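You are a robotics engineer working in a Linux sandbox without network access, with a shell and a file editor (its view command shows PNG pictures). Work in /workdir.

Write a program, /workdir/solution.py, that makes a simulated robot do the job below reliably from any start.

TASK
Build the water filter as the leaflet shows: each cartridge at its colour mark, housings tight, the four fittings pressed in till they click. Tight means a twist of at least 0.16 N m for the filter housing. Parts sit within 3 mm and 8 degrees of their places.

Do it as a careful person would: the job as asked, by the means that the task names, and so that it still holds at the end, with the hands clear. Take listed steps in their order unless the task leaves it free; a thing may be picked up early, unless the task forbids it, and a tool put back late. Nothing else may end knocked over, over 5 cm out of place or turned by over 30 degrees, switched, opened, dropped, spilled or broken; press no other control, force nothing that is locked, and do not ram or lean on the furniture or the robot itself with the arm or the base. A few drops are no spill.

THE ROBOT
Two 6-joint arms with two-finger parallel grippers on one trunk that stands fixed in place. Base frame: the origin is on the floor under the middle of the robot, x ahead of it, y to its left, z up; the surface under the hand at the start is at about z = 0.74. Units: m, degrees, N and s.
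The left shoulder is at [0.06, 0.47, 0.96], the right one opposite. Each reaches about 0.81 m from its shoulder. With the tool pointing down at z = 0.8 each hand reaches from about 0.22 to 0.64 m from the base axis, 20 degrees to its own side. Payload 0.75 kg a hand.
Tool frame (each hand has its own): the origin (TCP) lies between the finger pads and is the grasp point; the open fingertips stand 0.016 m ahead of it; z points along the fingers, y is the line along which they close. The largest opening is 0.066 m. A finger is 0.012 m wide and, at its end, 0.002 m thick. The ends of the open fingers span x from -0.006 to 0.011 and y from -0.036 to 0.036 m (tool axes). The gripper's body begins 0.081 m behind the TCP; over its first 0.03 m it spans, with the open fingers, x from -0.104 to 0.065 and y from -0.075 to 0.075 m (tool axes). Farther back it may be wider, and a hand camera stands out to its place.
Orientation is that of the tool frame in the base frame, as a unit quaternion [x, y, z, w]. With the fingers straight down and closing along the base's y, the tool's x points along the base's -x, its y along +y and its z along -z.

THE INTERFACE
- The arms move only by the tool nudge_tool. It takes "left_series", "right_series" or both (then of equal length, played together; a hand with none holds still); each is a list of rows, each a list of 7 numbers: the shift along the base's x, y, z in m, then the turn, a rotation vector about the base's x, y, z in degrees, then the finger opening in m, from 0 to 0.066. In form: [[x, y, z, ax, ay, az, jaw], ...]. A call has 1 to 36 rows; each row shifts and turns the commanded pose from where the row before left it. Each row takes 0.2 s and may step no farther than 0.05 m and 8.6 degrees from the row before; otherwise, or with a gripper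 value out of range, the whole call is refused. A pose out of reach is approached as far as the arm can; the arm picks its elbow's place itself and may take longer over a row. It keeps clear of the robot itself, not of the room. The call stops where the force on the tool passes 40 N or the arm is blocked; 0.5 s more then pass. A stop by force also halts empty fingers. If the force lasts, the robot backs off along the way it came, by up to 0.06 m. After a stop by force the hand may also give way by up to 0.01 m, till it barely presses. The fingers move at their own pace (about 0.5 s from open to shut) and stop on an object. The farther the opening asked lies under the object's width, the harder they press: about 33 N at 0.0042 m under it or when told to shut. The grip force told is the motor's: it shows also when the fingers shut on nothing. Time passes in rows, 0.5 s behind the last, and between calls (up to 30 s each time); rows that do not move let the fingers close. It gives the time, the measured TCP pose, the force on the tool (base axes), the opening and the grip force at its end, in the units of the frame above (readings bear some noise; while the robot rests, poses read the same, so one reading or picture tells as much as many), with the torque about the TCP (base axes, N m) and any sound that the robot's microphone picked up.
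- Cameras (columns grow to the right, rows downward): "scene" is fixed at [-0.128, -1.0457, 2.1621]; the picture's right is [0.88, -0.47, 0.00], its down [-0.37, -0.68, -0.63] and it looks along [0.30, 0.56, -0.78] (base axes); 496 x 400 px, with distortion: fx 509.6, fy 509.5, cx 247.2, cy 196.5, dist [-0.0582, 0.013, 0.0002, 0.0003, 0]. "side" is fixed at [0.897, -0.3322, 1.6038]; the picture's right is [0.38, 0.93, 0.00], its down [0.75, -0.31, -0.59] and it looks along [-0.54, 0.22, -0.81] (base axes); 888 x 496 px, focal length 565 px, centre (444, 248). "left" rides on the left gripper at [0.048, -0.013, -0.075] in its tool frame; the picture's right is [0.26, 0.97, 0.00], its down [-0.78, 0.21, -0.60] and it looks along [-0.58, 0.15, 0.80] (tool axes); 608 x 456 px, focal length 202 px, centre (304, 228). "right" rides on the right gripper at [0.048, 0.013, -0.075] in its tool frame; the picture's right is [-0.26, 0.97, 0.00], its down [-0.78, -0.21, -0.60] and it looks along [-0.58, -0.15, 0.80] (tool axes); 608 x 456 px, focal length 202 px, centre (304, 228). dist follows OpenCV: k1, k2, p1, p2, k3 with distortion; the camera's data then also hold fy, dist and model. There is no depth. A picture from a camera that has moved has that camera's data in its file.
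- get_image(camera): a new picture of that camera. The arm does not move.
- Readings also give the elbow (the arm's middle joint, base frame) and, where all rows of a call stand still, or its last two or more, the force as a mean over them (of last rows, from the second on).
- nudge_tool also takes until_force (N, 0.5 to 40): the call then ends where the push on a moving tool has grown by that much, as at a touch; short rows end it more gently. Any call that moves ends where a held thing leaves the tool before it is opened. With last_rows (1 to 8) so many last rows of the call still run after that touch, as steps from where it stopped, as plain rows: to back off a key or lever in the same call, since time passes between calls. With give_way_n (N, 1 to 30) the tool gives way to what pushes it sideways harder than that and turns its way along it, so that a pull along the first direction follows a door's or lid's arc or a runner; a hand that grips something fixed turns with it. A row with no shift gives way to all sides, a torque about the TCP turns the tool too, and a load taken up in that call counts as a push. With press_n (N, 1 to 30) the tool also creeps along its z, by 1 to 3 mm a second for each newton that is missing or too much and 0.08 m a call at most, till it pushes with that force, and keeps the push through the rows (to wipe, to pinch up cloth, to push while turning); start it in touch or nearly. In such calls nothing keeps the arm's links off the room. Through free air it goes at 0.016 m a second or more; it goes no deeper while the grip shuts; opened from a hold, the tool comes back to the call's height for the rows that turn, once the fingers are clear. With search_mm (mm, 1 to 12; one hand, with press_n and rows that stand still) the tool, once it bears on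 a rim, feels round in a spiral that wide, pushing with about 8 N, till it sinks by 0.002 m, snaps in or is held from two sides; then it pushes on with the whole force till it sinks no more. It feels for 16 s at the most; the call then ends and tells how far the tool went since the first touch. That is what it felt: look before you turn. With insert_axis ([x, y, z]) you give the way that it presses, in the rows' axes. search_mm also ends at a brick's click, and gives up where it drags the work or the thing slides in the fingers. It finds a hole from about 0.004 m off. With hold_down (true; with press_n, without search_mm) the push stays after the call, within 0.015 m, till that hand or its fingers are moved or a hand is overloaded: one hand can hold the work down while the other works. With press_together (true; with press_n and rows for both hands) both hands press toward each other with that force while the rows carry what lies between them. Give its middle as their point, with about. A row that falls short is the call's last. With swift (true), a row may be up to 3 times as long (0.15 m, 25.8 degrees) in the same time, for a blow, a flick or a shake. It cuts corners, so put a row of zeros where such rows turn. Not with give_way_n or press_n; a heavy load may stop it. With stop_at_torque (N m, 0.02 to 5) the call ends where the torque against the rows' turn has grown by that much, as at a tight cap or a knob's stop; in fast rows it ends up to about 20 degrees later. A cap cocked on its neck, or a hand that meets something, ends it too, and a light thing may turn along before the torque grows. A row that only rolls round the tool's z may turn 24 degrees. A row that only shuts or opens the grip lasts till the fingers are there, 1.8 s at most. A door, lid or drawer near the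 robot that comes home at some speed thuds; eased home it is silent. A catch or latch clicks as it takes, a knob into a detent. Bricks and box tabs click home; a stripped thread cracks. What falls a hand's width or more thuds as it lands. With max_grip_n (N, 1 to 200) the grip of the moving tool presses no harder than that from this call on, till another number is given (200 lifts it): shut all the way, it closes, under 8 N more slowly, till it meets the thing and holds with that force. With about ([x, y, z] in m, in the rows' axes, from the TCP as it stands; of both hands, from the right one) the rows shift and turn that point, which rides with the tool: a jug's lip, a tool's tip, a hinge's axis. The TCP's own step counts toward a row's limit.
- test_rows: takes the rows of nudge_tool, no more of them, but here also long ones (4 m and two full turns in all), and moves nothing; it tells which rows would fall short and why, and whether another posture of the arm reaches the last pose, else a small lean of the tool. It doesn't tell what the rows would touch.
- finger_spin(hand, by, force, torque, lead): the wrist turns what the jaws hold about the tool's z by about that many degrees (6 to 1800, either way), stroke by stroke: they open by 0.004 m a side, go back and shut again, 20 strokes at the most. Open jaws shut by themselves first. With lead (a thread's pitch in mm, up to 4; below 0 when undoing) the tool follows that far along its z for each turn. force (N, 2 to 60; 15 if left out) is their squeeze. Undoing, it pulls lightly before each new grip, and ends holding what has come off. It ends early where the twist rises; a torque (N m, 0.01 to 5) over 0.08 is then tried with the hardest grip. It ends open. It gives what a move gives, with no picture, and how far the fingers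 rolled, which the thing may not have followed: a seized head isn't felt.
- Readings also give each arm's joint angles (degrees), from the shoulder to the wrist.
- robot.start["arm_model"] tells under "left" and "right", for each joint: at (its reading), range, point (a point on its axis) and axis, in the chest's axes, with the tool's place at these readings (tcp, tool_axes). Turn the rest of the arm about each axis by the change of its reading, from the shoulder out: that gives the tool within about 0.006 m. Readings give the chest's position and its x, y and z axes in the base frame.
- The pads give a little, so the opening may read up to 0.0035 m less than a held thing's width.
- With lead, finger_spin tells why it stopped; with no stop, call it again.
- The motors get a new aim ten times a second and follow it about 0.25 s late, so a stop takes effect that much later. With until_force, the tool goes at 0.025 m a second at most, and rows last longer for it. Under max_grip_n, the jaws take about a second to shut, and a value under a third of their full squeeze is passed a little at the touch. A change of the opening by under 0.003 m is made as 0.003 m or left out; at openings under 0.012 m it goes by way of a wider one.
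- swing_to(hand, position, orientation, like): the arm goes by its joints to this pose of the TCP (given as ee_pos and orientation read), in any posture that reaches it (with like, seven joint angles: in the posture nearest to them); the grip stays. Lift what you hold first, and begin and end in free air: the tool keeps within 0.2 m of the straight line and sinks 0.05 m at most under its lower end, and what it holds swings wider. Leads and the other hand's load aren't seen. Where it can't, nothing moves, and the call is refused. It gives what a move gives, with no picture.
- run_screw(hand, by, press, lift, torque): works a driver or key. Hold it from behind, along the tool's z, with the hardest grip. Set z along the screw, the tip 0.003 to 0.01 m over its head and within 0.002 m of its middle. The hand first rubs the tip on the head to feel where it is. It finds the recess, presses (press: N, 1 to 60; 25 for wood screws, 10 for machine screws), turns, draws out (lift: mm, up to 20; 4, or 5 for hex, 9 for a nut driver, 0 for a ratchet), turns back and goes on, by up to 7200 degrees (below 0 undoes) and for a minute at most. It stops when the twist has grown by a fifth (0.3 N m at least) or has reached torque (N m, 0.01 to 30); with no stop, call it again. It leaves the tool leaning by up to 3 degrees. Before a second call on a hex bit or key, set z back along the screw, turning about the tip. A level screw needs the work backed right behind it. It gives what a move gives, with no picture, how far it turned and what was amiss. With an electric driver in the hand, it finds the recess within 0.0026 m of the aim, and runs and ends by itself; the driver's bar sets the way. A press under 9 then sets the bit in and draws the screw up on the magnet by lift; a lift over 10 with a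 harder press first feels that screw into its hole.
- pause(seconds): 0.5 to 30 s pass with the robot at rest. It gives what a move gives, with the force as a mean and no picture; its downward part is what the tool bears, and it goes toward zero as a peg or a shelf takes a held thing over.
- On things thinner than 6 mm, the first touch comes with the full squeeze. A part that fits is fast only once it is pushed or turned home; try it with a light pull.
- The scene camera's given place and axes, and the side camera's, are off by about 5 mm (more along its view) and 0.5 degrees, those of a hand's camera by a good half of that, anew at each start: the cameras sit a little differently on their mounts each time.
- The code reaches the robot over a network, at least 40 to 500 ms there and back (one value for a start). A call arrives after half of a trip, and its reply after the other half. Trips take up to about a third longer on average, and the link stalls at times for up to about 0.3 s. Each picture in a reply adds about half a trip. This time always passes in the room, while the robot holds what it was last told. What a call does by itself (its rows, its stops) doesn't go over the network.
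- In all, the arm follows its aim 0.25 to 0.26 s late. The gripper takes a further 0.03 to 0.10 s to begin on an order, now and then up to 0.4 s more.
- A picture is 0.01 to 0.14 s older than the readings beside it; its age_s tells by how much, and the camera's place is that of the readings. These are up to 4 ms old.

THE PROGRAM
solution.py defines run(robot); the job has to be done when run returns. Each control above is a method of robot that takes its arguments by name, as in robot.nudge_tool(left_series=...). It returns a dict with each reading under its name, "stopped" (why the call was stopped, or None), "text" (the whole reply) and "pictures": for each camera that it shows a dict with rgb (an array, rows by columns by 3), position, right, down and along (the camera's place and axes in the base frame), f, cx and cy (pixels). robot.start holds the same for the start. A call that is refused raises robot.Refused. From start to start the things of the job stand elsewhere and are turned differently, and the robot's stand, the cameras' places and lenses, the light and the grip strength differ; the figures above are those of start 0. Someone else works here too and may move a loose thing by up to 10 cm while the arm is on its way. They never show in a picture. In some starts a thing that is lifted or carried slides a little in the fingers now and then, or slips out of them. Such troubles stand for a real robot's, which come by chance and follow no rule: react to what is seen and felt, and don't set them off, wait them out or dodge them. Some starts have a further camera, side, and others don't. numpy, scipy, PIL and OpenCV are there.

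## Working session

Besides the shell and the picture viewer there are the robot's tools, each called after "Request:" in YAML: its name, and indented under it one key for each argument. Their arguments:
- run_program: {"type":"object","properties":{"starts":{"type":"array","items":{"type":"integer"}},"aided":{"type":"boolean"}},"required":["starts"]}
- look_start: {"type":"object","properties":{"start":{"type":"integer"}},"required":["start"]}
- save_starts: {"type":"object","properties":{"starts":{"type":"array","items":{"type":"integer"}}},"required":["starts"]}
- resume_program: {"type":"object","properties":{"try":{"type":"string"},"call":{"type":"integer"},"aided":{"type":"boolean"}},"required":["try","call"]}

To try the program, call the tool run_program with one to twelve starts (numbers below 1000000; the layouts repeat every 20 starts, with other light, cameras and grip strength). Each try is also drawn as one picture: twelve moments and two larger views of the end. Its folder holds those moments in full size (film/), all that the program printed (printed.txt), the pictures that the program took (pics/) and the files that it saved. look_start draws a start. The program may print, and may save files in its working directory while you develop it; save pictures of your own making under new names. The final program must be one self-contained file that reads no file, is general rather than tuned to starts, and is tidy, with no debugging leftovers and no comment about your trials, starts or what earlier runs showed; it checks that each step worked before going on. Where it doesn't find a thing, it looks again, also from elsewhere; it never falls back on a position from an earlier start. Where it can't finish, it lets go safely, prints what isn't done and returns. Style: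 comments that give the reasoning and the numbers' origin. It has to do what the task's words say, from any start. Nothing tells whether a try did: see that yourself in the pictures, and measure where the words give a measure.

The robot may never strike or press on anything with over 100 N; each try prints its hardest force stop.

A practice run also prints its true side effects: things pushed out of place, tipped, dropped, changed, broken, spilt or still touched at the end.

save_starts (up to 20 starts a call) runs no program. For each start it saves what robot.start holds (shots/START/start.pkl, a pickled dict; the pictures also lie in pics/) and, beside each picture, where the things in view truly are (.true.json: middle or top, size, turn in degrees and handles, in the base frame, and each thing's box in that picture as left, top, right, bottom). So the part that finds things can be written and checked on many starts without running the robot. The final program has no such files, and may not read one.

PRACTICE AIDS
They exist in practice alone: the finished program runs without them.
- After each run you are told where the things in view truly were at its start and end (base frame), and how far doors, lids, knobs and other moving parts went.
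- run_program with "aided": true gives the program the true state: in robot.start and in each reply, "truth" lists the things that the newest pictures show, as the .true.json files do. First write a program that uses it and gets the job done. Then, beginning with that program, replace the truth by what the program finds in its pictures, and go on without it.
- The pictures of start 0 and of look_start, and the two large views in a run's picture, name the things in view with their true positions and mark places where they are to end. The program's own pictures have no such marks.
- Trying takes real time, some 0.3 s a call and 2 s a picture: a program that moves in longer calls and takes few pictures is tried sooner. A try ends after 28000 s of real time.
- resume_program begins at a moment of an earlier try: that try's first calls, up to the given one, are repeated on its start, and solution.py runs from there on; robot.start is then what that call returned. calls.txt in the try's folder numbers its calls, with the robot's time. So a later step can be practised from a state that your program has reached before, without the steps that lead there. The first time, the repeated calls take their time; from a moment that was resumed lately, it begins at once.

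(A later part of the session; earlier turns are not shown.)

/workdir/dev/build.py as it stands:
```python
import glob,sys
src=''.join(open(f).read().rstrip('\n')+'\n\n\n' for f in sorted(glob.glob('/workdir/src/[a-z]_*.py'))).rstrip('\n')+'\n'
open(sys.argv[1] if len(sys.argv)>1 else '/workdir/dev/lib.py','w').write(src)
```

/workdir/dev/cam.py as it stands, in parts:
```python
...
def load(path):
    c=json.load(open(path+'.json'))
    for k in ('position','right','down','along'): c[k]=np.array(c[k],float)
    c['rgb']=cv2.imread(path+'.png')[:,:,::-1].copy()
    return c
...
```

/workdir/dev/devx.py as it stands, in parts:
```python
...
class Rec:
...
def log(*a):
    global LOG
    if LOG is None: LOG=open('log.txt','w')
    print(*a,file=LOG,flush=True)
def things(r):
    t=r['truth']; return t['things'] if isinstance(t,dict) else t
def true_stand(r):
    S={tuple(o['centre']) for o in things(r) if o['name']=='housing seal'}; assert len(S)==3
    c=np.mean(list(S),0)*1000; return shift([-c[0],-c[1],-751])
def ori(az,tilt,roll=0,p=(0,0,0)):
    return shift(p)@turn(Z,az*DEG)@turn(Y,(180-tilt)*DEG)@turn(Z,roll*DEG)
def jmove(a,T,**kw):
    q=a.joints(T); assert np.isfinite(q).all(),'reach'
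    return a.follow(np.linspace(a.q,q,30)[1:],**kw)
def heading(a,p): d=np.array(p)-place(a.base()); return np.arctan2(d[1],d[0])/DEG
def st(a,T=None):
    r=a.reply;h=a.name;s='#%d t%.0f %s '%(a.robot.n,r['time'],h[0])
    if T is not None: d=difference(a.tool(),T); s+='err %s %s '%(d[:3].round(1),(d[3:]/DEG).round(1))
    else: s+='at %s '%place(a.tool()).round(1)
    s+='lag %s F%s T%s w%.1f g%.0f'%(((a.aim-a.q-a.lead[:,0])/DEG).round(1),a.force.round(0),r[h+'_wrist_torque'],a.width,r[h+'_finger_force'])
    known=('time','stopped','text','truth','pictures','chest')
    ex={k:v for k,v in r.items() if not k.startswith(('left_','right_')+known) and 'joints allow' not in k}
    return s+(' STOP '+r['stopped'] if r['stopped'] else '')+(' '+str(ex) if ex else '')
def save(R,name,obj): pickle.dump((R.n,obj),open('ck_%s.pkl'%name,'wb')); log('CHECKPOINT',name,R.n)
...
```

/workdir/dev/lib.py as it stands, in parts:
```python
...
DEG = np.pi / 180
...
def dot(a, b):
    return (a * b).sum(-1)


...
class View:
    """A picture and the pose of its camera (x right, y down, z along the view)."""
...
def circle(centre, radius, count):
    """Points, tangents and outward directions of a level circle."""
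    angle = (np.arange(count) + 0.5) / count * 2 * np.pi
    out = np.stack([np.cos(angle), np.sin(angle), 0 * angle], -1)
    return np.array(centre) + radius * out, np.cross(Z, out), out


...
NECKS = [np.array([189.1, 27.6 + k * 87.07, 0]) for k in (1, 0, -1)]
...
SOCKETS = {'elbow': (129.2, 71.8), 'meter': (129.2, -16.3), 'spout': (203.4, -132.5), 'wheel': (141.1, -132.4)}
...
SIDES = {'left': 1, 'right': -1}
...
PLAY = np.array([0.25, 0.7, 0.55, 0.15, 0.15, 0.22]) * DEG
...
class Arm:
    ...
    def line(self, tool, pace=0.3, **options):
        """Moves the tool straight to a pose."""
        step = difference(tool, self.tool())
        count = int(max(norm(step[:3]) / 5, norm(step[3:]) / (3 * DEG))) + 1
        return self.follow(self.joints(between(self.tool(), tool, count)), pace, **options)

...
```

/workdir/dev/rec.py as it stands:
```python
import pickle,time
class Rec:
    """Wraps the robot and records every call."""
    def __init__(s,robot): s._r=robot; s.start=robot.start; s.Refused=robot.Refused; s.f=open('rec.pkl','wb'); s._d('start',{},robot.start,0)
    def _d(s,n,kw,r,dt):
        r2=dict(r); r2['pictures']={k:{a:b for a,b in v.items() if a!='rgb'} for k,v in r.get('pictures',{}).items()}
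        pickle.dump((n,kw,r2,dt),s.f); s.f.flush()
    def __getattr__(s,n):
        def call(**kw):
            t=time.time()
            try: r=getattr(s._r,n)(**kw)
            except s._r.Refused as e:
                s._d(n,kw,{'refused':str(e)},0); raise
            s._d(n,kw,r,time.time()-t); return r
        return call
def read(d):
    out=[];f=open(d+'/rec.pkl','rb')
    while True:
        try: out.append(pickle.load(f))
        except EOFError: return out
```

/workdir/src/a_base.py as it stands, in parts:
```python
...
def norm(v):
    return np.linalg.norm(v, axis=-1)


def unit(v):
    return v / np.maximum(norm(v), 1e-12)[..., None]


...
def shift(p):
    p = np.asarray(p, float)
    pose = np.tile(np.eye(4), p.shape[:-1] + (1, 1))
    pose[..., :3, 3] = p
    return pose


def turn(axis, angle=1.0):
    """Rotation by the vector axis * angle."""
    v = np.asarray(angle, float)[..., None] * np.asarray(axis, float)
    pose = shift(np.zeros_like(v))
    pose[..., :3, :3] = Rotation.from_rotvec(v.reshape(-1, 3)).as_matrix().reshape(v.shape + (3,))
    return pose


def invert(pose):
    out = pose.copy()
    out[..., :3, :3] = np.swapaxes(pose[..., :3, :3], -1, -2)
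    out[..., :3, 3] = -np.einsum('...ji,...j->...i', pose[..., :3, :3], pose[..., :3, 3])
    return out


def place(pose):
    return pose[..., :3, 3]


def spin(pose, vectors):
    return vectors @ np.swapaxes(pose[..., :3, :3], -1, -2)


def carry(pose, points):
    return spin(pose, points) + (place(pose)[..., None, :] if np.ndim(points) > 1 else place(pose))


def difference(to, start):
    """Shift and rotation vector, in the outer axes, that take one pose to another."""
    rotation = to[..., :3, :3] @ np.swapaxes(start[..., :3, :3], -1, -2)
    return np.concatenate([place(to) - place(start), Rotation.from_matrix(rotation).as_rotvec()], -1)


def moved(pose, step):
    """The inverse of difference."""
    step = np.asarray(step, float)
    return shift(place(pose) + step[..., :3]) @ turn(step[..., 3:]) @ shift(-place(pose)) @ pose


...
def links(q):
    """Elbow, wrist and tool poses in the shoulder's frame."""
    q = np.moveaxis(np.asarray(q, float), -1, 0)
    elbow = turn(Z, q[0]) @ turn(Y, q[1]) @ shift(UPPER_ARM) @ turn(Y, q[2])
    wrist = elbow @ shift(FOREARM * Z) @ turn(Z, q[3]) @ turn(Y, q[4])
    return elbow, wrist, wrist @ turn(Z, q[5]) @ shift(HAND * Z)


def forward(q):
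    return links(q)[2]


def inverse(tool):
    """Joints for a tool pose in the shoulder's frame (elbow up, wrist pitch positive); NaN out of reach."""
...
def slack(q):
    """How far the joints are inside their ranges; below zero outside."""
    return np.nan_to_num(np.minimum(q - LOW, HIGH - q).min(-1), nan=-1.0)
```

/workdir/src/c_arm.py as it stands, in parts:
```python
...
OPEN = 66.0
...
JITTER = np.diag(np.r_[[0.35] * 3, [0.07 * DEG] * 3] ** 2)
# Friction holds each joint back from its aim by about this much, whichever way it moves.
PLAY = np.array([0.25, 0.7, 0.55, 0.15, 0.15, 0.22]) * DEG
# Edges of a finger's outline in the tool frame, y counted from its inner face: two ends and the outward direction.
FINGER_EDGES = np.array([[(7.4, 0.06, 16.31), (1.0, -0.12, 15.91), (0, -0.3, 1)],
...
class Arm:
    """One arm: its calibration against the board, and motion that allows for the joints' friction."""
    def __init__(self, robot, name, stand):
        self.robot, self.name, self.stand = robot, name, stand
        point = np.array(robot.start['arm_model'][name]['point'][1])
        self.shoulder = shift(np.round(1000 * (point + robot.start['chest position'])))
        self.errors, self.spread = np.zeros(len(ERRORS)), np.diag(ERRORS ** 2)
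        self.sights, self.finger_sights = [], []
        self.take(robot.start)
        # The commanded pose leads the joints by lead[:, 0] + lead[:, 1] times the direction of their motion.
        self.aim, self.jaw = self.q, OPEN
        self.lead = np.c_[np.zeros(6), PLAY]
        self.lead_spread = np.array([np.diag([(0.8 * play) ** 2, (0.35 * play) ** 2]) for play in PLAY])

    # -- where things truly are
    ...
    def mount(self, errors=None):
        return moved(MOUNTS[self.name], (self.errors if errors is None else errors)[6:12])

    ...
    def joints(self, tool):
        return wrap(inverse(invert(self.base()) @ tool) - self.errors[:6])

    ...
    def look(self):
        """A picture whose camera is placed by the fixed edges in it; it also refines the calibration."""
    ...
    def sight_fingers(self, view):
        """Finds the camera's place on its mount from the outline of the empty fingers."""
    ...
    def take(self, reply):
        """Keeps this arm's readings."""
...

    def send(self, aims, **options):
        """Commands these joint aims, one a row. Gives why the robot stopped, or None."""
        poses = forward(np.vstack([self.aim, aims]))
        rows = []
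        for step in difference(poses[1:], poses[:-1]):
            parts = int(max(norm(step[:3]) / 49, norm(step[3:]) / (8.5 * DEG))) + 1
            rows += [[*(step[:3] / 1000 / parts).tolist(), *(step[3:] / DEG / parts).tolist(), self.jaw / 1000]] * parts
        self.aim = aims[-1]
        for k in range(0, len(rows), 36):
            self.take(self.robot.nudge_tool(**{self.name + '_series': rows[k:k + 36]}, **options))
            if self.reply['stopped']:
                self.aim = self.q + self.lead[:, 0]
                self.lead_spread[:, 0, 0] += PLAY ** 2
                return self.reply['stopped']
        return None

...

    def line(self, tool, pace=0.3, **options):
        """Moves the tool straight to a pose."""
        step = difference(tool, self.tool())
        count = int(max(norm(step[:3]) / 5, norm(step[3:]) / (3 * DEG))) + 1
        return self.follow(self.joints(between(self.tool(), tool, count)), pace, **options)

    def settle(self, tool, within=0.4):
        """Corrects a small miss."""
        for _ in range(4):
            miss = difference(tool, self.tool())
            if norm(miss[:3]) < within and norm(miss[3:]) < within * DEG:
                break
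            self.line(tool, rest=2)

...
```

```bash
cd /workdir; cut -c1-190 runs/008_start7/log.txt | sed 's/ T\[.*//' | head -75; python3 -c "
import pickle,numpy as np
np.set_printoptions(precision=2,suppress=True,linewidth=200)
g,X=pickle.load(open('dev/ba2.pkl','rb'))
for h in ('left','right'): print(X[7,h][:17]*np.r_[[57.3]*6,[1e3]*3,[57.3]*3,[1e3]*3,[57.3]*2])"; grep share runs/008_start7/log.txt | tail -1
```

```text
stand [-321. -110. -751.]
left share 0.8259453860555188 fing 0.9779711068204686
right share 0.950466753540316 fing 0.9512583644409823
#3 t4 l at [ -8.9 358.1 337.5] lag [ 0.1 -0.7  0.6  0.1 -0.3  0.1] F[ 3. -1.  2.]
#4 t7 r at [  -8.  -571.3  340.6] lag [-0.2 -0.7  0.7 -0.1 -0.3 -0.2] F[3. 1. 2.]
#5 t10 l err [-0.8  2.9 -4.7] [-0.  -0.2 -0.5] lag [-0.3  0.8 -1.2  0.  -0.  -0.5] F[-3.  2. -1.]
   share 0.80 fing 0.99 [-0.26  0.15 -0.31  0.86  0.84  2.98 -3.39  0.52  1.92  0.01  0.12  0.19  3.29 -2.35  2.38 -0.11  0.21]
#7 t13 l err [-7.8  2.5 -9.1] [ 0.7  1.  -0.5] lag [-0.2  0.8  0.8  0.1 -0.2 -0.4] F[1. 0. 2.]
   share 0.77 fing 0.98 [-0.35  0.15 -0.23  0.82  0.71  2.89 -3.35  0.51  1.97 -0.01  0.1   0.2   3.48 -1.67  3.01 -0.06  0.24]
#9 t18 l err [ 4.1 -2.2  8.2] [ 0.8  0.4 -0.4] lag [ 0.2 -0.9 -0.6 -0.2 -0.6  0.5] F[-0. -1. -2.]
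   share 0.85 fing 0.81 [-0.31  0.25 -0.35  0.84  0.68  2.91 -3.4   0.55  1.98  0.04  0.13  0.21  2.71 -1.1   2.99 -0.03  0.22]
#11 t25 l err [-4.   3.3 -1.7] [ 0.4 -1.4  0.8] lag [ 0.3 -0.8  0.5 -0.1  0.2 -0.2] F[ 3. -2.  0.]
   share 0.80 fing 0.86 [-0.29  0.19 -0.38  0.85  0.69  2.93 -3.38  0.54  1.97  0.03  0.12  0.21  2.54 -1.15  3.11  0.03  0.31]
skip (100, 60, 160)
#13 t30 l err [ 0.9  1.1 -9.7] [ 0.2  1.3 -0.7] lag [ 0.2  0.7 -0.5  0.  -0.4  0.2] F[-3.  2.  1.]
   share 0.80 fing 0.99 [-0.34  0.33 -0.45  0.9   0.66  2.87 -3.39  0.53  1.97  0.02  0.12  0.21  2.17 -0.71  3.19 -0.02  0.28]
#15 t36 l err [-3.5 -6.4 -0.6] [-0.7  2.3 -0.5] lag [-0.2  0.7 -0.5  1.2 -0.3 -1. ] F[-2.  3.  0.]
   share 0.83 fing 0.91 [-0.3   0.3  -0.4   0.9   0.65  2.92 -3.39  0.5   1.96  0.03  0.12  0.21  2.27 -0.93  3.2  -0.04  0.28]
#17 t41 l err [-9.1  1.1 -1.8] [-1.2  0.7 -0.4] lag [ 0.3 -0.5  0.2  5.7 -0.2 -3.3] F[ 3. -3. -2.]
#18 t44 l err [-0.2  3.3 -3.1] [-1.4  1.3  1.9] lag [ 0.1  0.5 -0.5  3.8  0.5 -2.5] F[-3.  2.  0.]
#19 t46 l err [2.7 2.5 0.6] [-0.8  0.5  1.4] lag [-0.4 -0.5  0.5 -0.   0.4  0.2] F[ 3. -2. -2.]
  again #20 t48 l err [-0.4  1.5 -1. ] [0.1 0.  0.3] lag [-0.3  0.1  0.3 -2.1  0.5  2.2] F[ 2. -1. -0.]
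#21 t50 l err [0.6 0.6 1.9] [ 0.2 -0.   0.4] lag [ 0.4 -0.5  0.5 -4.5  0.1  4.3] F[ 3. -3. -1.]
#22 t52 l err [2.8 1.9 0.7] [ 0.7 -0.4  0.1] lag [ 0.3 -0.6 -0.3 -3.4  0.2  2.8] F[-0. -1. -3.]
  again #23 t54 l err [ 1.1 -0.8  0.9] [ 0.2 -0.8  0.1] lag [-0.2 -0.6  0.3 -4.4  0.   3.9] F[ 3. -3. -1.]
#24 t56 l err [-0.2 -0.4  0.7] [ 0.1 -0.2 -0.2] lag [-0.2 -0.5  0.4 -1.5 -0.1  0.3] F[ 3. -2. -1.]
#25 t58 l err [-1.8 -1.3  0.4] [ 0.4 -0.3 -1. ] lag [ 0.3  0.6 -0.4  1.8 -0.2 -2.4] F[-3.  2.  1.]
  again #26 t60 l err [-0.6 -0.8 -0.3] [ 0.3 -0.2 -0.8] lag [ 0.3  0.6 -0.4  2.9 -0.1 -3. ] F[-2.  1. -0.]
#27 t62 l err [0.1 0.  0.5] [-0.6  0.2 -0.2] lag [-0.4 -0.5  0.3  6.3 -0.1 -5.4] F[ 3. -3. -1.]
#28 t65 l err [0.6 0.3 0.4] [-0.5  0.5  0.9] lag [-0.3 -0.6  0.4 -0.7  0.   0.7] F[ 3. -1. -2.]
  again #29 t66 l err [ 0.7  0.8 -0. ] [-0.1 -0.1  0.5] lag [-0.1  0.2  0.3 -3.2  0.1  3.3] F[ 0. -1.  1.]
#30 t69 l err [-0.1 -0.6  1. ] [-0.5 -0.1  0.1] lag [-0.4 -0.5  0.3  1.4  0.3 -1.3] F[ 2. -2. -1.]
#31 t71 l err [ 0.4 -0.8  0.7] [-0.1 -0.2 -0.4] lag [-0.4 -0.6  0.   2.9  0.2 -3. ] F[ 2. -1. -3.]
  again #32 t73 l err [ 0.6 -0.   0.6] [-0.2 -0.1  0.3] lag [-0.3 -0.5  0.4 -1.4  0.2  1.1] F[ 2. -2. -1.]
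#33 t75 l err [ 1.   0.  -0.7] [ 0.4  0.  -0. ] lag [ 0.3  0.5 -0.2 -1.1 -0.1  1. ] F[-3.  2.  0.]
#34 t77 l err [ 0.9 -0.4  0.4] [ 0.3 -0.5  0.2] lag [ 0.5 -0.5  0.3 -6.  -0.1  5.5] F[ 3. -3. -1.]
  again #35 t79 l err [-0.3 -0.1  0.1] [ 0.4 -0.3 -0.5] lag [ 0.4 -0.5  0.3 -0.7 -0.   0.6] F[ 2. -2. -2.]
#36 t81 l err [-0.4  0.9 -0.2] [ 0.5 -0.1 -0.4] lag [-0.4  0.6 -0.3  0.5 -0.2 -1. ] F[-2.  2.  0.]
#37 t83 l err [-1.2  0.  -1.3] [ 0.2  0.2 -0.2] lag [-0.4  0.5 -0.4  0.7 -0.2 -0.8] F[-2.  2.  0.]
  again #38 t84 l err [0.  0.  1.5] [-0.4  0.1  0.4] lag [ 0.4 -0.4 -0.3  0.5 -0.1 -0.3] F[ 1. -1. -2.]
[[ -0.59   0.33  -0.67  22.15  -0.17 -22.34]
 [  0.39   0.49   0.33   0.38   0.14   0.51]]
#39 t89 l at [ -5.5 430.6 354.1] lag [ 0.4 -0.5 -0.3 -4.3  0.1  3.4] F[ 0. -0. -2.]
#40 t93 r err [ 1.4 -1.  -8. ] [-0.8  0.7  0.6] lag [ 0.3  0.3 -0.6 -0.1  0.2 -0.1] F[-4. -6. -2.]
   share 0.85 fing 0.80 [-1.61 -0.45  0.1   5.2  -0.65  0.73 -1.45 -0.47 -0.13 -0.08 -0.11  0.19 -2.65 -2.81  0.26  0.36  0.3 ]
#42 t96 r err [-4.9 -0.5 -2.2] [ 0.1 -0.1  1.1] lag [ 0.2  0.4  0.1 -0.1  0.3  0.4] F[1. 1. 2.]
   share 0.82 fing 0.98 [-1.58 -0.59  0.38  5.42 -0.82  0.68 -1.47 -0.35 -0.03 -0.01 -0.11  0.23 -1.27 -3.39  0.78  0.29  0.23]
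#44 t101 r err [-0.1 -1.5 -3.5] [-2.2  1.7 -0.3] lag [-0.2  0.3  0.1  0.1 -0.6 -0.5] F[-4. -6. -1.]
   share 0.87 fing 0.70 [-1.63 -0.57  0.28  5.48 -0.95  0.56 -1.63 -0.12 -0.03  0.11 -0.01  0.29 -2.17 -4.19  0.76  0.25  0.26]
#46 t107 r err [-1.1 -0.1  0.8] [ 1.  -2.5 -0.2] lag [ 0.1 -0.1 -0.1  0.2  0.4  0.3] F[ 3.  4. -0.]
   share 0.89 fing 0.99 [-1.68 -0.39  0.06  5.45 -0.92  0.51 -1.63 -0.14 -0.01  0.11 -0.01  0.29 -3.05 -4.48  1.51  0.26  0.32]
#48 t112 r err [-1.1 -5.3 -1.4] [0.3 0.7 0.5] lag [-0.   0.3 -0.4 -0.9  0.1  0.4] F[-4. -5.  0.]
   share 0.77 fing 0.99 [-1.76 -0.46  0.08  5.47 -0.98  0.42 -1.63 -0.14  0.    0.11 -0.01  0.3  -3.62 -4.17  1.9   0.17  0.36]
#50 t115 r err [ 0.1  0.9 -2.1] [-0.6  1.  -0. ] lag [-0.1  0.2 -0.2  0.2 -0.3 -0.3] F[-5. -5.  0.]
   share 0.80 fing 0.96 [-1.77 -0.4  -0.    5.45 -0.95  0.41 -1.64 -0.14 -0.01  0.1  -0.01  0.3  -3.91 -4.34  1.87  0.19  0.37]
#52 t120 r err [-0.3  1.5  2.5] [-1.  1. -0.] lag [ 0.1  0.2 -0.1 -0.7 -0.4  0.2] F[-4. -7.  0.]
   share 0.84 fing 0.99 [-1.8  -0.33 -0.13  5.45 -0.92  0.38 -1.64 -0.16 -0.    0.1  -0.02  0.29 -4.47 -4.53  2.1   0.17  0.4 ]
#54 t126 r err [ -2.8  -4.2 -10.2] [ 0.8  0.3 -0.1] lag [-0.  -0.2 -0.1  0.1  0.5  0.2] F[ 4.  6. -1.]
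#55 t127 r err [0.6 1.2 1.2] [ 0.4 -0.6  0.2] lag [-0.1 -0.2 -0.  -0.2  0.4 -0.1] F[ 3.  6. -2.]
#56 t129 r err [-0.2 -0.3  5.8] [ 0.3 -0.5 -0. ] lag [-0.1  0.6 -0.2  0.7  0.3 -0.6] F[1. 1. 0.]
  again #57 t131 r err [-0.3 -0.2  5.7] [ 0.5 -0.3 -0.1] lag [-0.1  0.9 -0.4  0.5  0.3 -0.3] F[-1. -1.  1.]
#58 t133 r err [-1.5 -1.3 -3.5] [-0.   0.6 -0.3] lag [-0.   0.6 -0.5  0.2  0.4 -0.4] F[-4. -6.  0.]
#59 t135 r err [ 3.2 -2.  -0.6] [-0.1 -0.7 -0.1] lag [ 0.2  0.6 -0.4  0.4  0.1 -0.2] F[-3. -6.  1.]
  again #60 t136 r err [ 1.  -1.7 -0.5] [-0.3 -0.  -0.3] lag [ 0.2 -0.  -0.4  0.6  0.  -0.5] F[-1. -3. -1.]
#61 t138 r err [-0.6  2.2  0.7] [ 0.4  0.1 -0.1] lag [-0.2 -0.7  0.5 -0.   0.2 -0.2] F[ 3.  6. -2.]
#62 t140 r err [ 0.   1.  -0.8] [-0.  -0.1 -0. ] lag [-0.2 -0.8  0.5  0.4 -0.1 -0.4] F[ 4.  6. -1.]
  again #63 t142 r err [ 0.1 -0.9 -1.2] [-0.5  0.   0.1] lag [-0.2 -0.7  0.5  0.3 -0.2 -0.1] F[ 3.  5. -1.]
#64 t143 r err [-0.5 -0.7  0.1] [ 0.1  0.4 -0. ] lag [ 0.2  0.8  0.3 -0.4 -0.2  0.6] F[-2. -2.  1.]
#65 t145 r err [ 1.2 -1.  -0.3] [-0.2 -0.3 -0.1] lag [ 0.2  0.1  0.4  0.5 -0.  -0.1] F[2. 3. 0.]
  again #66 t146 r err [-0.4  0.9  1. ] [0.1 0.2 0.2] lag [ 0.2  0.1 -0.3 -0.5 -0.1  0.2] F[-1. -2. -1.]
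#67 t148 r err [0.5 0.  2.7] [ 0.3 -0.3  0.2] lag [ 0.2  0.8 -0.5 -0.3  0.2  0.5] F[-1. -3.  1.]
#68 t150 r err [ 0.1 -1.4 -1.1] [ 0.  -0.1  0.3] lag [ 0.3  0.8 -0.7 -0.6  0.3  0.9] F[-3. -6.  0.]
  again #69 t151 r err [ 0.5 -0.  -1.2] [-0.1  0.1 -0.3] lag [ 0.2  0.7 -0.4  0.2  0.  -0.1] F[-3. -6.  0.]
#70 t153 r err [-0.7  0.1 -0.8] [-0.4 -0.1  0.1] lag [ 0.1 -0.8  0.5  0.6 -0.3 -0.5] F[ 4.  5. -2.]
#71 t155 r err [-1.4  0.8 -0.5] [0.4 0.1 0. ] lag [-0.3  0.8  0.3 -0.1  0.3 -0.2] F[0. 1. 2.]
[-0.3   0.68 -0.31  0.88  0.69  3.09 -3.29  0.22  0.89  0.03  0.11  0.02  1.28 -0.61  2.08 -0.08  0.08]
[-1.82  0.05 -0.91  5.34 -0.83  0.73 -1.77 -0.42 -0.55  0.09  0.01 -0.01 -5.21 -4.73  1.8   0.22  0.5 ]
   share 0.84 fing 0.99 [-1.8  -0.33 -0.13  5.45 -0.92  0.38 -1.64 -0.16 -0.    0.1  -0.02  0.29 -4.47 -4.53  2.1   0.17  0.4 ]
```

```bash
cd /workdir; cat > dev/lagplot.py <<'E'
import sys;sys.path.insert(0,'/workdir/dev')
from devx import *
import rec
def series(d,h):
    L=rec.read(d); r=L[0][2]; S=shift([60,470*SIDES[h],960])
    def P(r):
        T=shift(1000*np.array(r[h+'_ee_pos']));T[:3,:3]=Rotation.from_quat(r[h+'_orientation']).as_matrix();return invert(S)@T
    A=P(r);out=[]
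    for n,kw,r,_ in L[1:]:
        if n=='nudge_tool' and h+'_series' in kw:
            for row in kw[h+'_series']: A=moved(A,np.r_[np.array(row[:3])*1000,np.array(row[3:6])*DEG])
        if h+'_ee_pos' in r: out.append(np.r_[r['time'],inverse(A),inverse(P(r)),n=='nudge_tool' and h+'_series' in kw,r[h+'_contact_force'],r[h+'_wrist_torque']])
    return np.array(out)
if __name__=='__main__':
    im=np.full((900,1500,3),255,np.uint8)
    for i,(d,h) in enumerate([('runs/005_start0','right'),('runs/005_start7','right'),('runs/005_start3','left')]):
        D=series(d,h);D=D[D[:,13]>0][-37:-1]
        for j in range(3):
            a=D[:,1+j]/DEG;q=D[:,7+j]/DEG;c=np.median(a)
            p=np.c_[250+500*j+(a-c)*55,150+300*i-(a-q)*100].astype(int)
            cv2.line(im,(500*j,150+300*i),(500*j+500,150+300*i),(200,200,200))
            for k in range(len(p)): 
                cv2.circle(im,tuple(p[k]),3,(0,0,255),-1)
                if k: cv2.line(im,tuple(p[k-1]),tuple(p[k]),(255-k*7,k*7,0))
    cv2.imwrite('/tmp/p.png',im)
E
python3 dev/lagplot.py; sed -n 1,60p runs/005_start0/solution.py | tail -25
```

```text
        for j in (0.066,0.045,0.025,0.0):
            a.go(jaw=j,still=3); a.pic()
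        a.go(jaw=0.066)
        n=0
        while n<22:
            tilt=rng.uniform(0,45); roll=rng.choice([0,0,0,rng.uniform(-90,90),sg*-150])
            p=np.array([M[0]+rng.uniform(-0.12,0.07),M[1]+rng.uniform(-0.2,0.2),rng.uniform(0.875,0.97)])
            if p[1]<M[1]-0.1: p[2]=max(p[2],0.92)
            az=np.degrees(np.arctan2(*(p-SH[h])[1::-1]))+rng.uniform(-25,25)
            R=ori(az,tilt,roll)
            if min((p+R@[x,y,-0.081])[2] for x in (-0.104,0.065) for y in (-.075,.075))<0.90: continue
            q=qread(a.last,h); ok=True; rv=Rot.from_matrix(R@a.R.T).as_rotvec()
            for f in np.linspace(0,1,20):
                q=ik(h,a.p+f*(p-a.p),Rot.from_rotvec(rv*f).as_matrix()@a.R,q)
                if q is None or q[2]<rad(30) or q[4]<rad(15) or abs(q[5])>rad(165) or q[1]>rad(66): ok=False;break
            if not ok: continue
            a.go(p,R,still=2); a.pic(); n+=1
        # small steps
        p=np.array([0.5,SH[h][1]+sg*0.38,0.95]); a.go(p,ori(sg*40,35))
        for ax in (2,0,1):
            for d in (1,1,1,1,1,-1,-1,-1,-1,-1,-1,1):
                a.go(a.p+np.eye(3)[ax]*0.004*d)
        robot.pause(seconds=2);robot.pause(seconds=2)
        a.go(park[h],ori(0,0))
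    sys.stdout=so; print('real',time.time()-t0)
```

View /tmp/p.png

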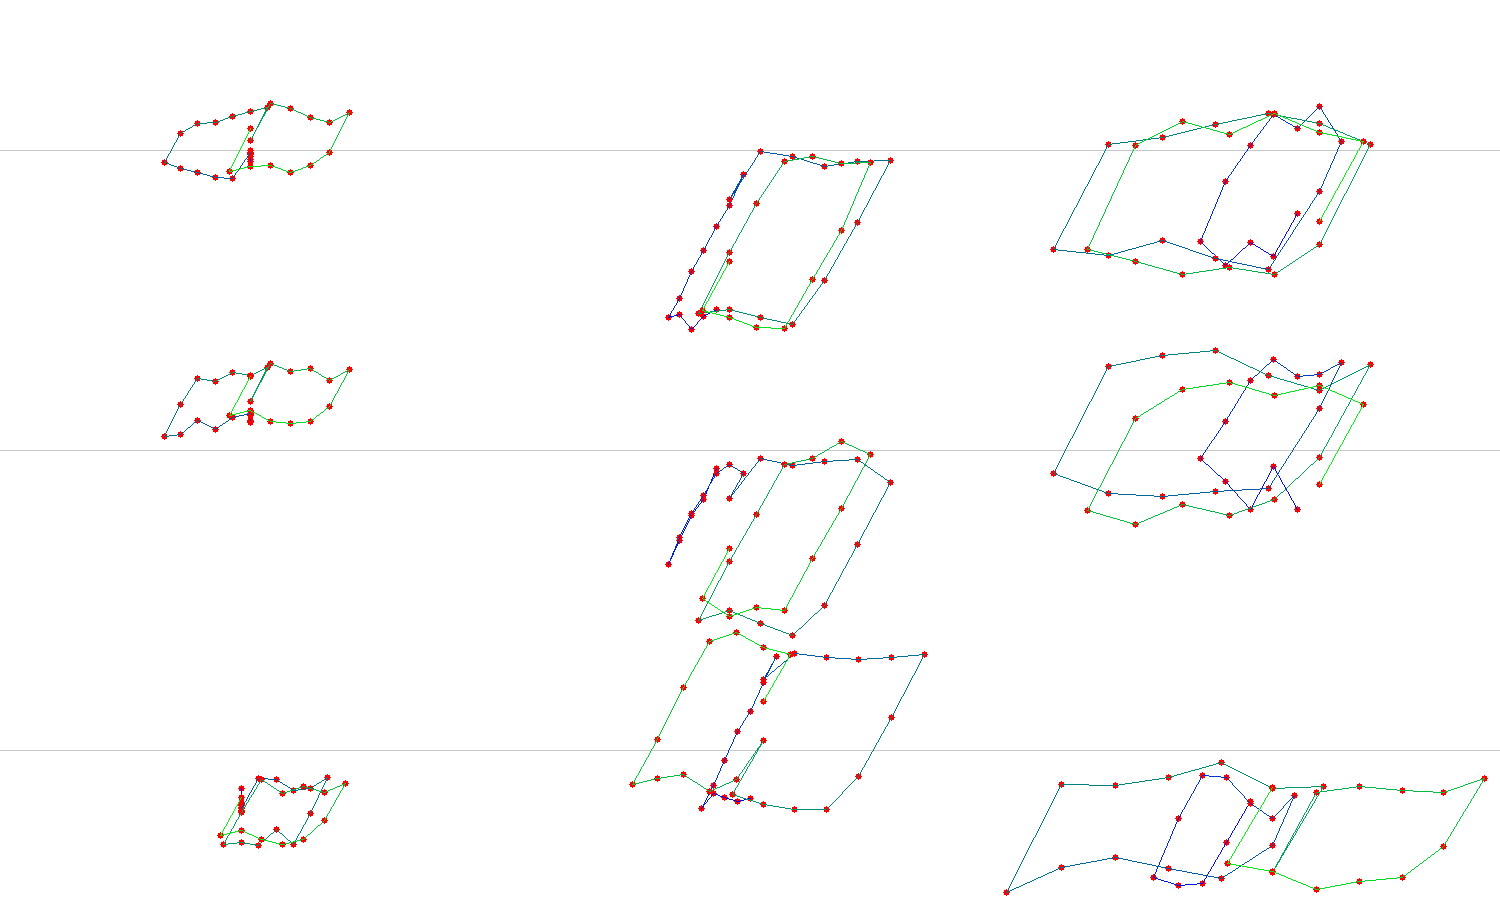

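```bash
cd /workdir; cat > dev/lagfit.py <<'E'
import sys;sys.path.insert(0,'/workdir/dev')
from devx import *
import rec
def series(d,h):
    L=rec.read(d); r=L[0][2]; S=shift([60,470*SIDES[h],960])
    def P(r):
        T=shift(1000*np.array(r[h+'_ee_pos']));T[:3,:3]=Rotation.from_quat(r[h+'_orientation']).as_matrix();return invert(S)@T
    A=A0=P(r);out=[];u=np.zeros(6);qa=inverse(A)
    for n,kw,r,_ in L[1:]:
        if n=='nudge_tool' and h+'_series' in kw:
            for row in kw[h+'_series']:
                A=moved(A,np.r_[np.array(row[:3])*1000,np.array(row[3:6])*DEG]);q2=inverse(A);u=np.clip(u+(q2-qa)/(1.2*PLAY),-1,1);qa=q2
            if not any(kw[h+'_series'][-1][:6]) and not any(kw[h+'_series'][-2][:6]) and any(kw[h+'_series'][0][:6]) and qa[4]>10*DEG: out.append((A,inverse(P(r)),u))
    return A0,out
def tau(q):
    e,w,t=links(q);o=np.array([np.cos(q[0]),np.sin(q[0]),0]);ax=np.cross(Z,o)
    ms=[(place(e)*.6,0.8),((place(e)+place(w))/2,0.7),(place(w)+t[:3,2]*80,0.9)]
    g=lambda k,p,a:sum(a@np.cross(c-p,-9.8e-3*m*Z) for c,m in ms[k:])
    return np.array([0,g(0,0,ax),g(1,place(e),ax),g(2,place(w),e[:3,2]),g(2,place(w),w[:3,1]),0])
from scipy.optimize import least_squares
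for d in ['runs/005_start0','runs/005_start3','runs/005_start7','runs/005_start1031','runs/008_start0','runs/008_start7']:
  for h in SIDES:
    A0,o=series(d,h);A=np.array([x[0] for x in o]);Q=np.array([x[1] for x in o]);U=np.array([x[2] for x in o]);TA=np.array([tau(q) for q in Q])
    def f(x):
        B=A.copy();B[:,:3,3]+=x[:3];B[:,:3,:3]=A[:,:3,:3]@turn(x[3:6]*DEG)[:3,:3]
        r=(inverse(B)-Q)/DEG+x[6:12]*TA-U*(x[12:18]+x[18:24]*abs(TA));return np.r_[(np.nan_to_num(r)*(abs(U)>.99)).ravel(),x[:3]*.01,x[3:24]*.1]
    r=least_squares(f,np.zeros(24));x=r.x
    print(d[5:],h[0],len(o),'off',x[:6].round(1),'droop',x[[7,8,9,10]].round(3),'half',x[12:18].round(2),'mu',x[[19,20,22]].round(3),'rms',r.fun[:-24].reshape(-1,6).std(0).round(2))
print(TA.min(0),TA.max(0))
E
python3 dev/lagfit.py
```

```text
Traceback (most recent call last):
  File "/workdir/dev/lagfit.py", line 23, in <module>
    A0,o=series(d,h);A=np.array([x[0] for x in o]);Q=np.array([x[1] for x in o]);U=np.array([x[2] for x in o]);TA=np.array([tau(q) for q in Q])
         ~~~~~~^^^^^
  File "/workdir/dev/lagfit.py", line 13, in series
    if not any(kw[h+'_series'][-1][:6]) and not any(kw[h+'_series'][-2][:6]) and any(kw[h+'_series'][0][:6]) and qa[4]>10*DEG: out.append((A,inverse(P(r)),u))
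                                                    ~~~~~~~~~~~~~~~^^^^
IndexError: list index out of range
```

```bash
cd /workdir; sed -i "s/if not any(kw\[h+'_series'\]\[-1\]\[:6\]) and not any(kw\[h+'_series'\]\[-2\]\[:6\]) and any(kw\[h+'_series'\]\[0\]\[:6\])/if len(kw[h+'_series'])>2 and max(np.abs(kw[h+'_series'][-2:])[:,:6].ravel())<1e-9 and any(kw[h+'_series'][0][:6])/" dev/lagfit.py; python3 dev/lagfit.py
```

```text
005_start0 l 22 off [-0.2 -0.6 13.5  1.4 -0.9 -0.1] droop [ 0.18  0.18  0.34 -0.38] half [ 0.22 -0.17  1.31  0.12 -0.23  0.3 ] mu [ 0.12 -0.21  1.07] rms [0.16 0.18 0.42 0.27 0.39 0.29]
005_start0 r 22 off [ 1.3  2.3  5.3 -0.6 -1.1 -0.1] droop [0.11 0.24 1.8  1.22] half [ 0.05  0.05 -1.07  0.01  0.25  0.23] mu [ 0.1   0.49 -0.33] rms [0.18 0.16 0.23 0.23 0.3  0.28]
005_start3 l 22 off [-1.   2.7 13.8  1.1 -0.8 -0.1] droop [0.17 0.14 1.06 0.31] half [ 0.1   1.07  2.18 -0.04  0.08  0.49] mu [-0.03 -0.39  0.4 ] rms [0.14 0.33 0.45 0.23 0.34 0.27]
005_start3 r 22 off [ 2.  -0.9  5.  -0.5 -0.9 -0.2] droop [0.12 0.31 1.1  0.02] half [ 0.16  0.45  7.28 -0.07  0.39  0.37] mu [ 0.03 -1.82 -1.14] rms [0.24 0.39 0.71 0.21 0.45 0.31]
005_start7 l 22 off [ 1.1  1.4  7.   0.9 -0.9  0. ] droop [ 0.14  0.24  0.15 -0.07] half [ 0.22 -0.03  0.03  0.04  0.18  0.34] mu [0.11 0.14 0.2 ] rms [0.15 0.21 0.36 0.22 0.27 0.28]
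005_start7 r 22 off [ 3.4  1.8  6.5 -1.  -0.9  0.1] droop [0.1  0.21 0.92 1.39] half [0.13 0.94 3.11 0.06 0.55 0.25] mu [-0.02 -0.66 -1.58] rms [0.15 0.18 0.31 0.18 0.24 0.22]
005_start1031 l 22 off [ 1.1  0.3  7.7  1.1 -0.8  0.4] droop [0.14 0.16 1.34 1.73] half [0.1  0.09 5.45 0.07 0.2  0.42] mu [ 0.07 -1.41  0.12] rms [0.18 0.37 0.68 0.23 0.39 0.29]
005_start1031 r 22 off [ 2.6  1.   6.4 -0.7 -0.9 -0.1] droop [0.13 0.14 0.91 1.03] half [ 0.22 -0.33 -2.7   0.07 -0.25  0.41] mu [0.13 0.81 0.78] rms [0.18 0.28 0.53 0.19 0.4  0.3 ]
008_start0 l 31 off [ 0.9 -1.7 13.1  1.4 -0.8 -0.2] droop [ 0.13  0.26  0.47 -0.3 ] half [ 0.29  0.08 -0.59  0.06  0.11  0.11] mu [ 0.09  0.3  -0.02] rms [0.08 0.08 0.13 0.31 0.18 0.37]
008_start0 r 8 off [ 0.8  0.5  7.1 -0.6 -1.1 -0.1] droop [0.17 0.16 0.3  0.47] half [0.28 0.24 0.93 0.13 0.11 0.18] mu [ 0.04 -0.15 -0.4 ] rms [0.08 0.08 0.1  0.08 0.2  0.18]
008_start7 l 8 off [-0.8  0.6  6.9  0.9 -0.8 -0. ] droop [0.18 0.12 1.52 0.71] half [ 0.45  0.7  -0.86  0.08 -0.08  0.41] mu [-0.04  0.39  1.57] rms [0.16 0.14 0.25 0.09 0.22 0.22]
008_start7 r 31 off [ 1.8  2.2 11.3 -1.1 -1.   0.2] droop [ 0.13  0.34 -1.07 -0.74] half [0.24 0.02 0.13 0.1  0.27 0.23] mu [ 0.09  0.11 -0.29] rms [0.08 0.1  0.16 0.45 0.15 0.43]
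[ 0.    1.72  3.7  -0.22  0.03  0.  ] [0.   8.96 3.95 0.29 0.49 0.  ]
```

```bash
cd /workdir/src && python3 - <<'E'
s=open('c_arm.py').read()
s=s.replace('''# Friction holds each joint back from its aim by about this much, whichever way it moves.
PLAY = np.array([0.25, 0.7, 0.55, 0.15, 0.15, 0.22]) * DEG
''','''# At full stretch each joint hangs so far behind its aim, and friction holds it back so far whichever way it
# moves. The friction also ripples along the way, by about a sixth.
DROOP = np.array([0, -1.2, -0.75, 0, -0.15, 0]) * DEG
PLAY = np.array([0.25, 0.75, 0.5, 0.12, 0.17, 0.24]) * DEG
RIPPLE = PLAY / 6 + 0.02 * DEG
''')
s=s.replace('''        self.aim, self.jaw = self.q, OPEN
        self.lead = np.c_[np.zeros(6), PLAY]
        self.lead_spread = np.array([np.diag([(0.8 * play) ** 2, (0.35 * play) ** 2]) for play in PLAY])
''','''        self.lead, self.way = np.c_[np.zeros(6), PLAY, np.zeros(6)], np.zeros(6)
        self.lead_spread = np.array([np.diag(row) for row in np.c_[0.6 * PLAY, 0.3 * PLAY, RIPPLE] ** 2])
        self.aim, self.jaw = self.aim_for(self.q, 0), OPEN
''')
s=s.replace("        # The commanded pose leads the joints by lead[:, 0] + lead[:, 1] times the direction of their motion.\n","        # Each joint's aim leads it by three learnt terms: an offset, the play and the ripple here.\n")
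a=s.index("    def send(");b=s.index("    def line(")
s=s[:a]+'''    @staticmethod
    def lead_terms(q, way):
        """The droop, and what the learnt terms are multiplied by. The shoulder's load grows with the stretch."""
        load = np.ones(np.shape(q))
        load[..., 1] = norm(place(links(q)[1])[..., :2]) / 590
        return DROOP * load, np.stack([1 + 0 * load, way * (0.3 + 0.7 * load), np.abs(way) + 0 * load], -1)

    def aim_for(self, q, way):
        droop, terms = self.lead_terms(q, way)
        return q + droop + dot(terms, self.lead)

    def send(self, aims, **options):
        """Commands these joint aims, one a row. Gives why the robot stopped, or None."""
        poses = forward(np.vstack([self.aim, aims]))
        rows = []
        for step in difference(poses[1:], poses[:-1]):
            parts = int(max(norm(step[:3]) / 49, norm(step[3:]) / (8.5 * DEG))) + 1
            rows += [[*(step[:3] / 1000 / parts).tolist(), *(step[3:] / DEG / parts).tolist(), self.jaw / 1000]] * parts
        self.aim = aims[-1]
        for k in range(0, len(rows), 36):
            self.take(self.robot.nudge_tool(**{self.name + '_series': rows[k:k + 36]}, **options))
            if self.reply['stopped']:
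                self.lose_aim()
                return self.reply['stopped']
        return None

    def lose_aim(self):
        self.aim, self.way = self.aim_for(self.q, 0), np.zeros(6)
        self.lead_spread[:, 0, 0] += PLAY ** 2

    def follow(self, path, pace=1.0, rest=3, free=True, short=0.0, **options):
        """Runs through joint positions at so much of the top speed. Each aim leads its joint by the friction.

        A joint that turns back stops short by so many ripples, so that the next correction goes the same way.
        """
        path = np.vstack([self.q, path])
        poses = forward(path)
        steps = difference(poses[1:], poses[:-1])
        cost = np.max([norm(steps[:, :3]) / 42, norm(steps[:, 3:]) / (7.5 * DEG),
                       np.abs(np.diff(path, axis=0)).max(1) / (10 * DEG)], axis=0) / pace + 1e-6
        clock = np.r_[0, np.cumsum(cost)]
        count = int(np.ceil(clock[-1] + min(clock[-1], 1)))
        speed = np.minimum(np.minimum(np.arange(count) + 1, np.arange(count, 0, -1)), 2)       # ease in and out
        marks = np.r_[0, np.cumsum(speed)] / speed.sum() * clock[-1]
        path = np.stack([np.interp(marks, clock, joint) for joint in path.T], -1)
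        ways, reach = [np.zeros(6)], path[0]
        for q in path[1:]:
            going = np.abs(q - reach) > 0.012 * DEG
            ways.append(np.where(going, np.sign(q - reach), ways[-1]))
            reach = np.where(going, q, reach)
        ways[0] = ways[1]                                              # the first row only takes up the play
        travel = np.abs(np.diff(path, axis=0)).sum(0)
        kept = np.where(ways[-1] == self.way, np.exp(-travel / DEG), ways[-1] == 0)
        self.lead[:, 2] *= kept
        self.lead_spread[:, 2] *= kept[:, None]
        self.lead_spread[:, :, 2] *= kept[:, None]
        self.lead_spread[:, 2, 2] += RIPPLE ** 2 * (1 - kept ** 2)
        self.lead_spread[:, 0, 0] += PLAY ** 2 * (0.001 + 0.1 * travel.max())
        aims = self.aim_for(path, np.array(ways))
        aims -= short * RIPPLE * ways[-1] * (ways[-1] != self.way)
        self.way = np.where(ways[-1] == 0, self.way, ways[-1])
        stopped = self.send(np.vstack([aims] + [aims[-1]] * rest), **options)
        if free and rest >= 2 and not stopped:
            self.learn_lead(ways[-1] * (np.abs(self.q - path[0]) > 0.02 * DEG))
        return stopped

    def learn_lead(self, way):
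        """A Kalman step for each joint that has moved."""
        surprise, terms = self.aim - self.aim_for(self.q, way), self.lead_terms(self.q, way)[1]
        for j in np.nonzero(way)[0]:
            pull = self.lead_spread[j] @ terms[j]
            gain = pull / (terms[j] @ pull + (0.01 * DEG) ** 2)
            self.lead[j] += gain * surprise[j]
            self.lead_spread[j] += np.diag([0, (0.015 * PLAY[j]) ** 2, 0]) - np.outer(gain, pull)
        self.lead[:, 1] = np.clip(self.lead[:, 1], 0.2 * PLAY, 2.5 * PLAY)

'''+s[b:]
s=s.replace("self.line(tool, rest=2)","self.line(tool, rest=2, short=0.7)")
open('c_arm.py','w').write(s)
E
cd /workdir; python3 dev/build.py; sed -i 's/(a.aim-a.q-a.lead\[:,0\])/(a.aim-a.aim_for(a.q,0))/' dev/devx.py
cat >> dev/devx.py <<'E'
def boot(robot):
    R=Rec(robot); stand=true_stand(robot.start); A={h:Arm(R,h,stand) for h in SIDES}
    for h,a in A.items(): v=a.look(); a.sight_fingers(v)
    for a in A.values(): park(a)
    for h,a in A.items():
        s=SIDES[h]
        for p,az,tilt,roll in (((20,150*s,230),0,5,0),((60,90*s,170),20,30,0),((40,120*s,200),-20,15,70*s),((100,60*s,170),-25,45,0)):
            T=ori(heading(a,p)+az*s,tilt,roll,p)
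            if slack(a.joints(T))<0: log('skip',p); continue
            jmove(a,T); log(st(a,T)); v=a.look(); f=a.sight_fingers(v); log('   share %.2f fing %.2f'%(v.share,f))
        park(a)
    return R,stand,A
def park(a):
    q=np.array([0,-30,115,0,80,0])*DEG; a.follow(np.linspace(a.q,q,30)[1:])
def keep(R,v,name,stand):
    pickle.dump((name,v.pose,v.tool,(v.image*255+.5).astype(np.uint8),[dict(o,p=carry(stand,np.array(o['centre'])*1000)) for o in things(R.last)] if 'truth' in R.last else []),open('v_%03d_%s.pkl'%(R.n,name),'wb'))
def loadview(f):
    name,pose,tool,rgb,T=pickle.load(open(f,'rb')); v=View(dict(rgb=rgb,f=202.5,cx=304,cy=228),pose); v.tool=tool; v.things=T; v.name=name; v.rgb=rgb; return v
E
cat > solution.py <<'E'
import sys; sys.path.insert(0,'/workdir/dev')
from devx import *
def run(robot):
    R,stand,A=boot(robot); save(R,'cal',A)
    rng=np.random.default_rng(1)
    a=A['right'];T=ori(heading(a,(130,-40,0)),35,0,(130,-40,130)); jmove(a,T); log(st(a,T))
    for k in range(6):
        T=shift(rng.normal(size=3)*(8 if k<3 else 1.5))@T
        a.line(T,short=.7); log(st(a,T))
        for i in range(2): a.line(T,rest=2,short=.7); log('  again',st(a,T))
    park(a)
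    P=[(o['name'],carry(stand,np.array(o['centre'])*1000),o) for o in things(robot.start)]
    P.append(('spindle',np.array([*SOCKETS['wheel'],40]),dict(size=[0,0,.02],tilt=0)))
    P.append(('neck',NECKS[2]+40*Z,dict(size=[0,0,.02],tilt=0)))
    seen=set()
    for h,a in A.items():
      for name,p,o in P:
        if (p[1]>0)!=(h=='left'): continue
        key=(name.split()[-1],round(o['tilt']/20))
        if key in seen: continue
        seen.add(key)
        top=p[2]+(o['size'][2] if o['tilt']<20 or o['tilt']>160 else o['size'][0])*500
        n=0
        for az,tilt,roll in ((0,5,0),(35,20,0),(-35,20,0),(0,30,170),(0,35,0),(25,42,0),(-25,42,0)):
            T=ori(heading(a,p)+az,tilt,roll); look=spin(T,a.mount()[:3,2]); 
            d=unit(look+0.5*T[:3,2]); eye=p-d*150
            T=shift(eye-spin(T,place(a.mount())))@T
            # keep clear of everything
            pts=carry(T,np.array([[x,y,z] for x,y,z in ((0,40,16),(0,-40,16),(60,0,-65),(60,0,-85),(-104,0,-81),(0,76,-72),(0,-76,-72))],float))
            up=max(0,max(((carry(stand,np.array([0,0,o2['foot_top_z'][1]*1000]))[2]+12-q[2]) for n2,p2,o2 in P[:-2] for q in pts if norm(q[:2]-p2[:2])<70),default=0),70-pts[:,2].min())
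            T=shift(up*Z)@T
            if slack(a.joints(T))<0: continue
            hi=shift(Z*max(0,200-T[2,3]))@T
            if slack(a.joints(hi))<0: continue
            jmove(a,hi,rest=0); a.line(T,pace=1); v=a.look(); keep(R,v,key[0]+str(key[1]),stand); log(name,R.n,'share %.2f'%v.share,st(a,T)); a.line(hi,pace=1,rest=0); n+=1
            if n==3: break
      park(a)
E
echo
```

```text
(no output)
```

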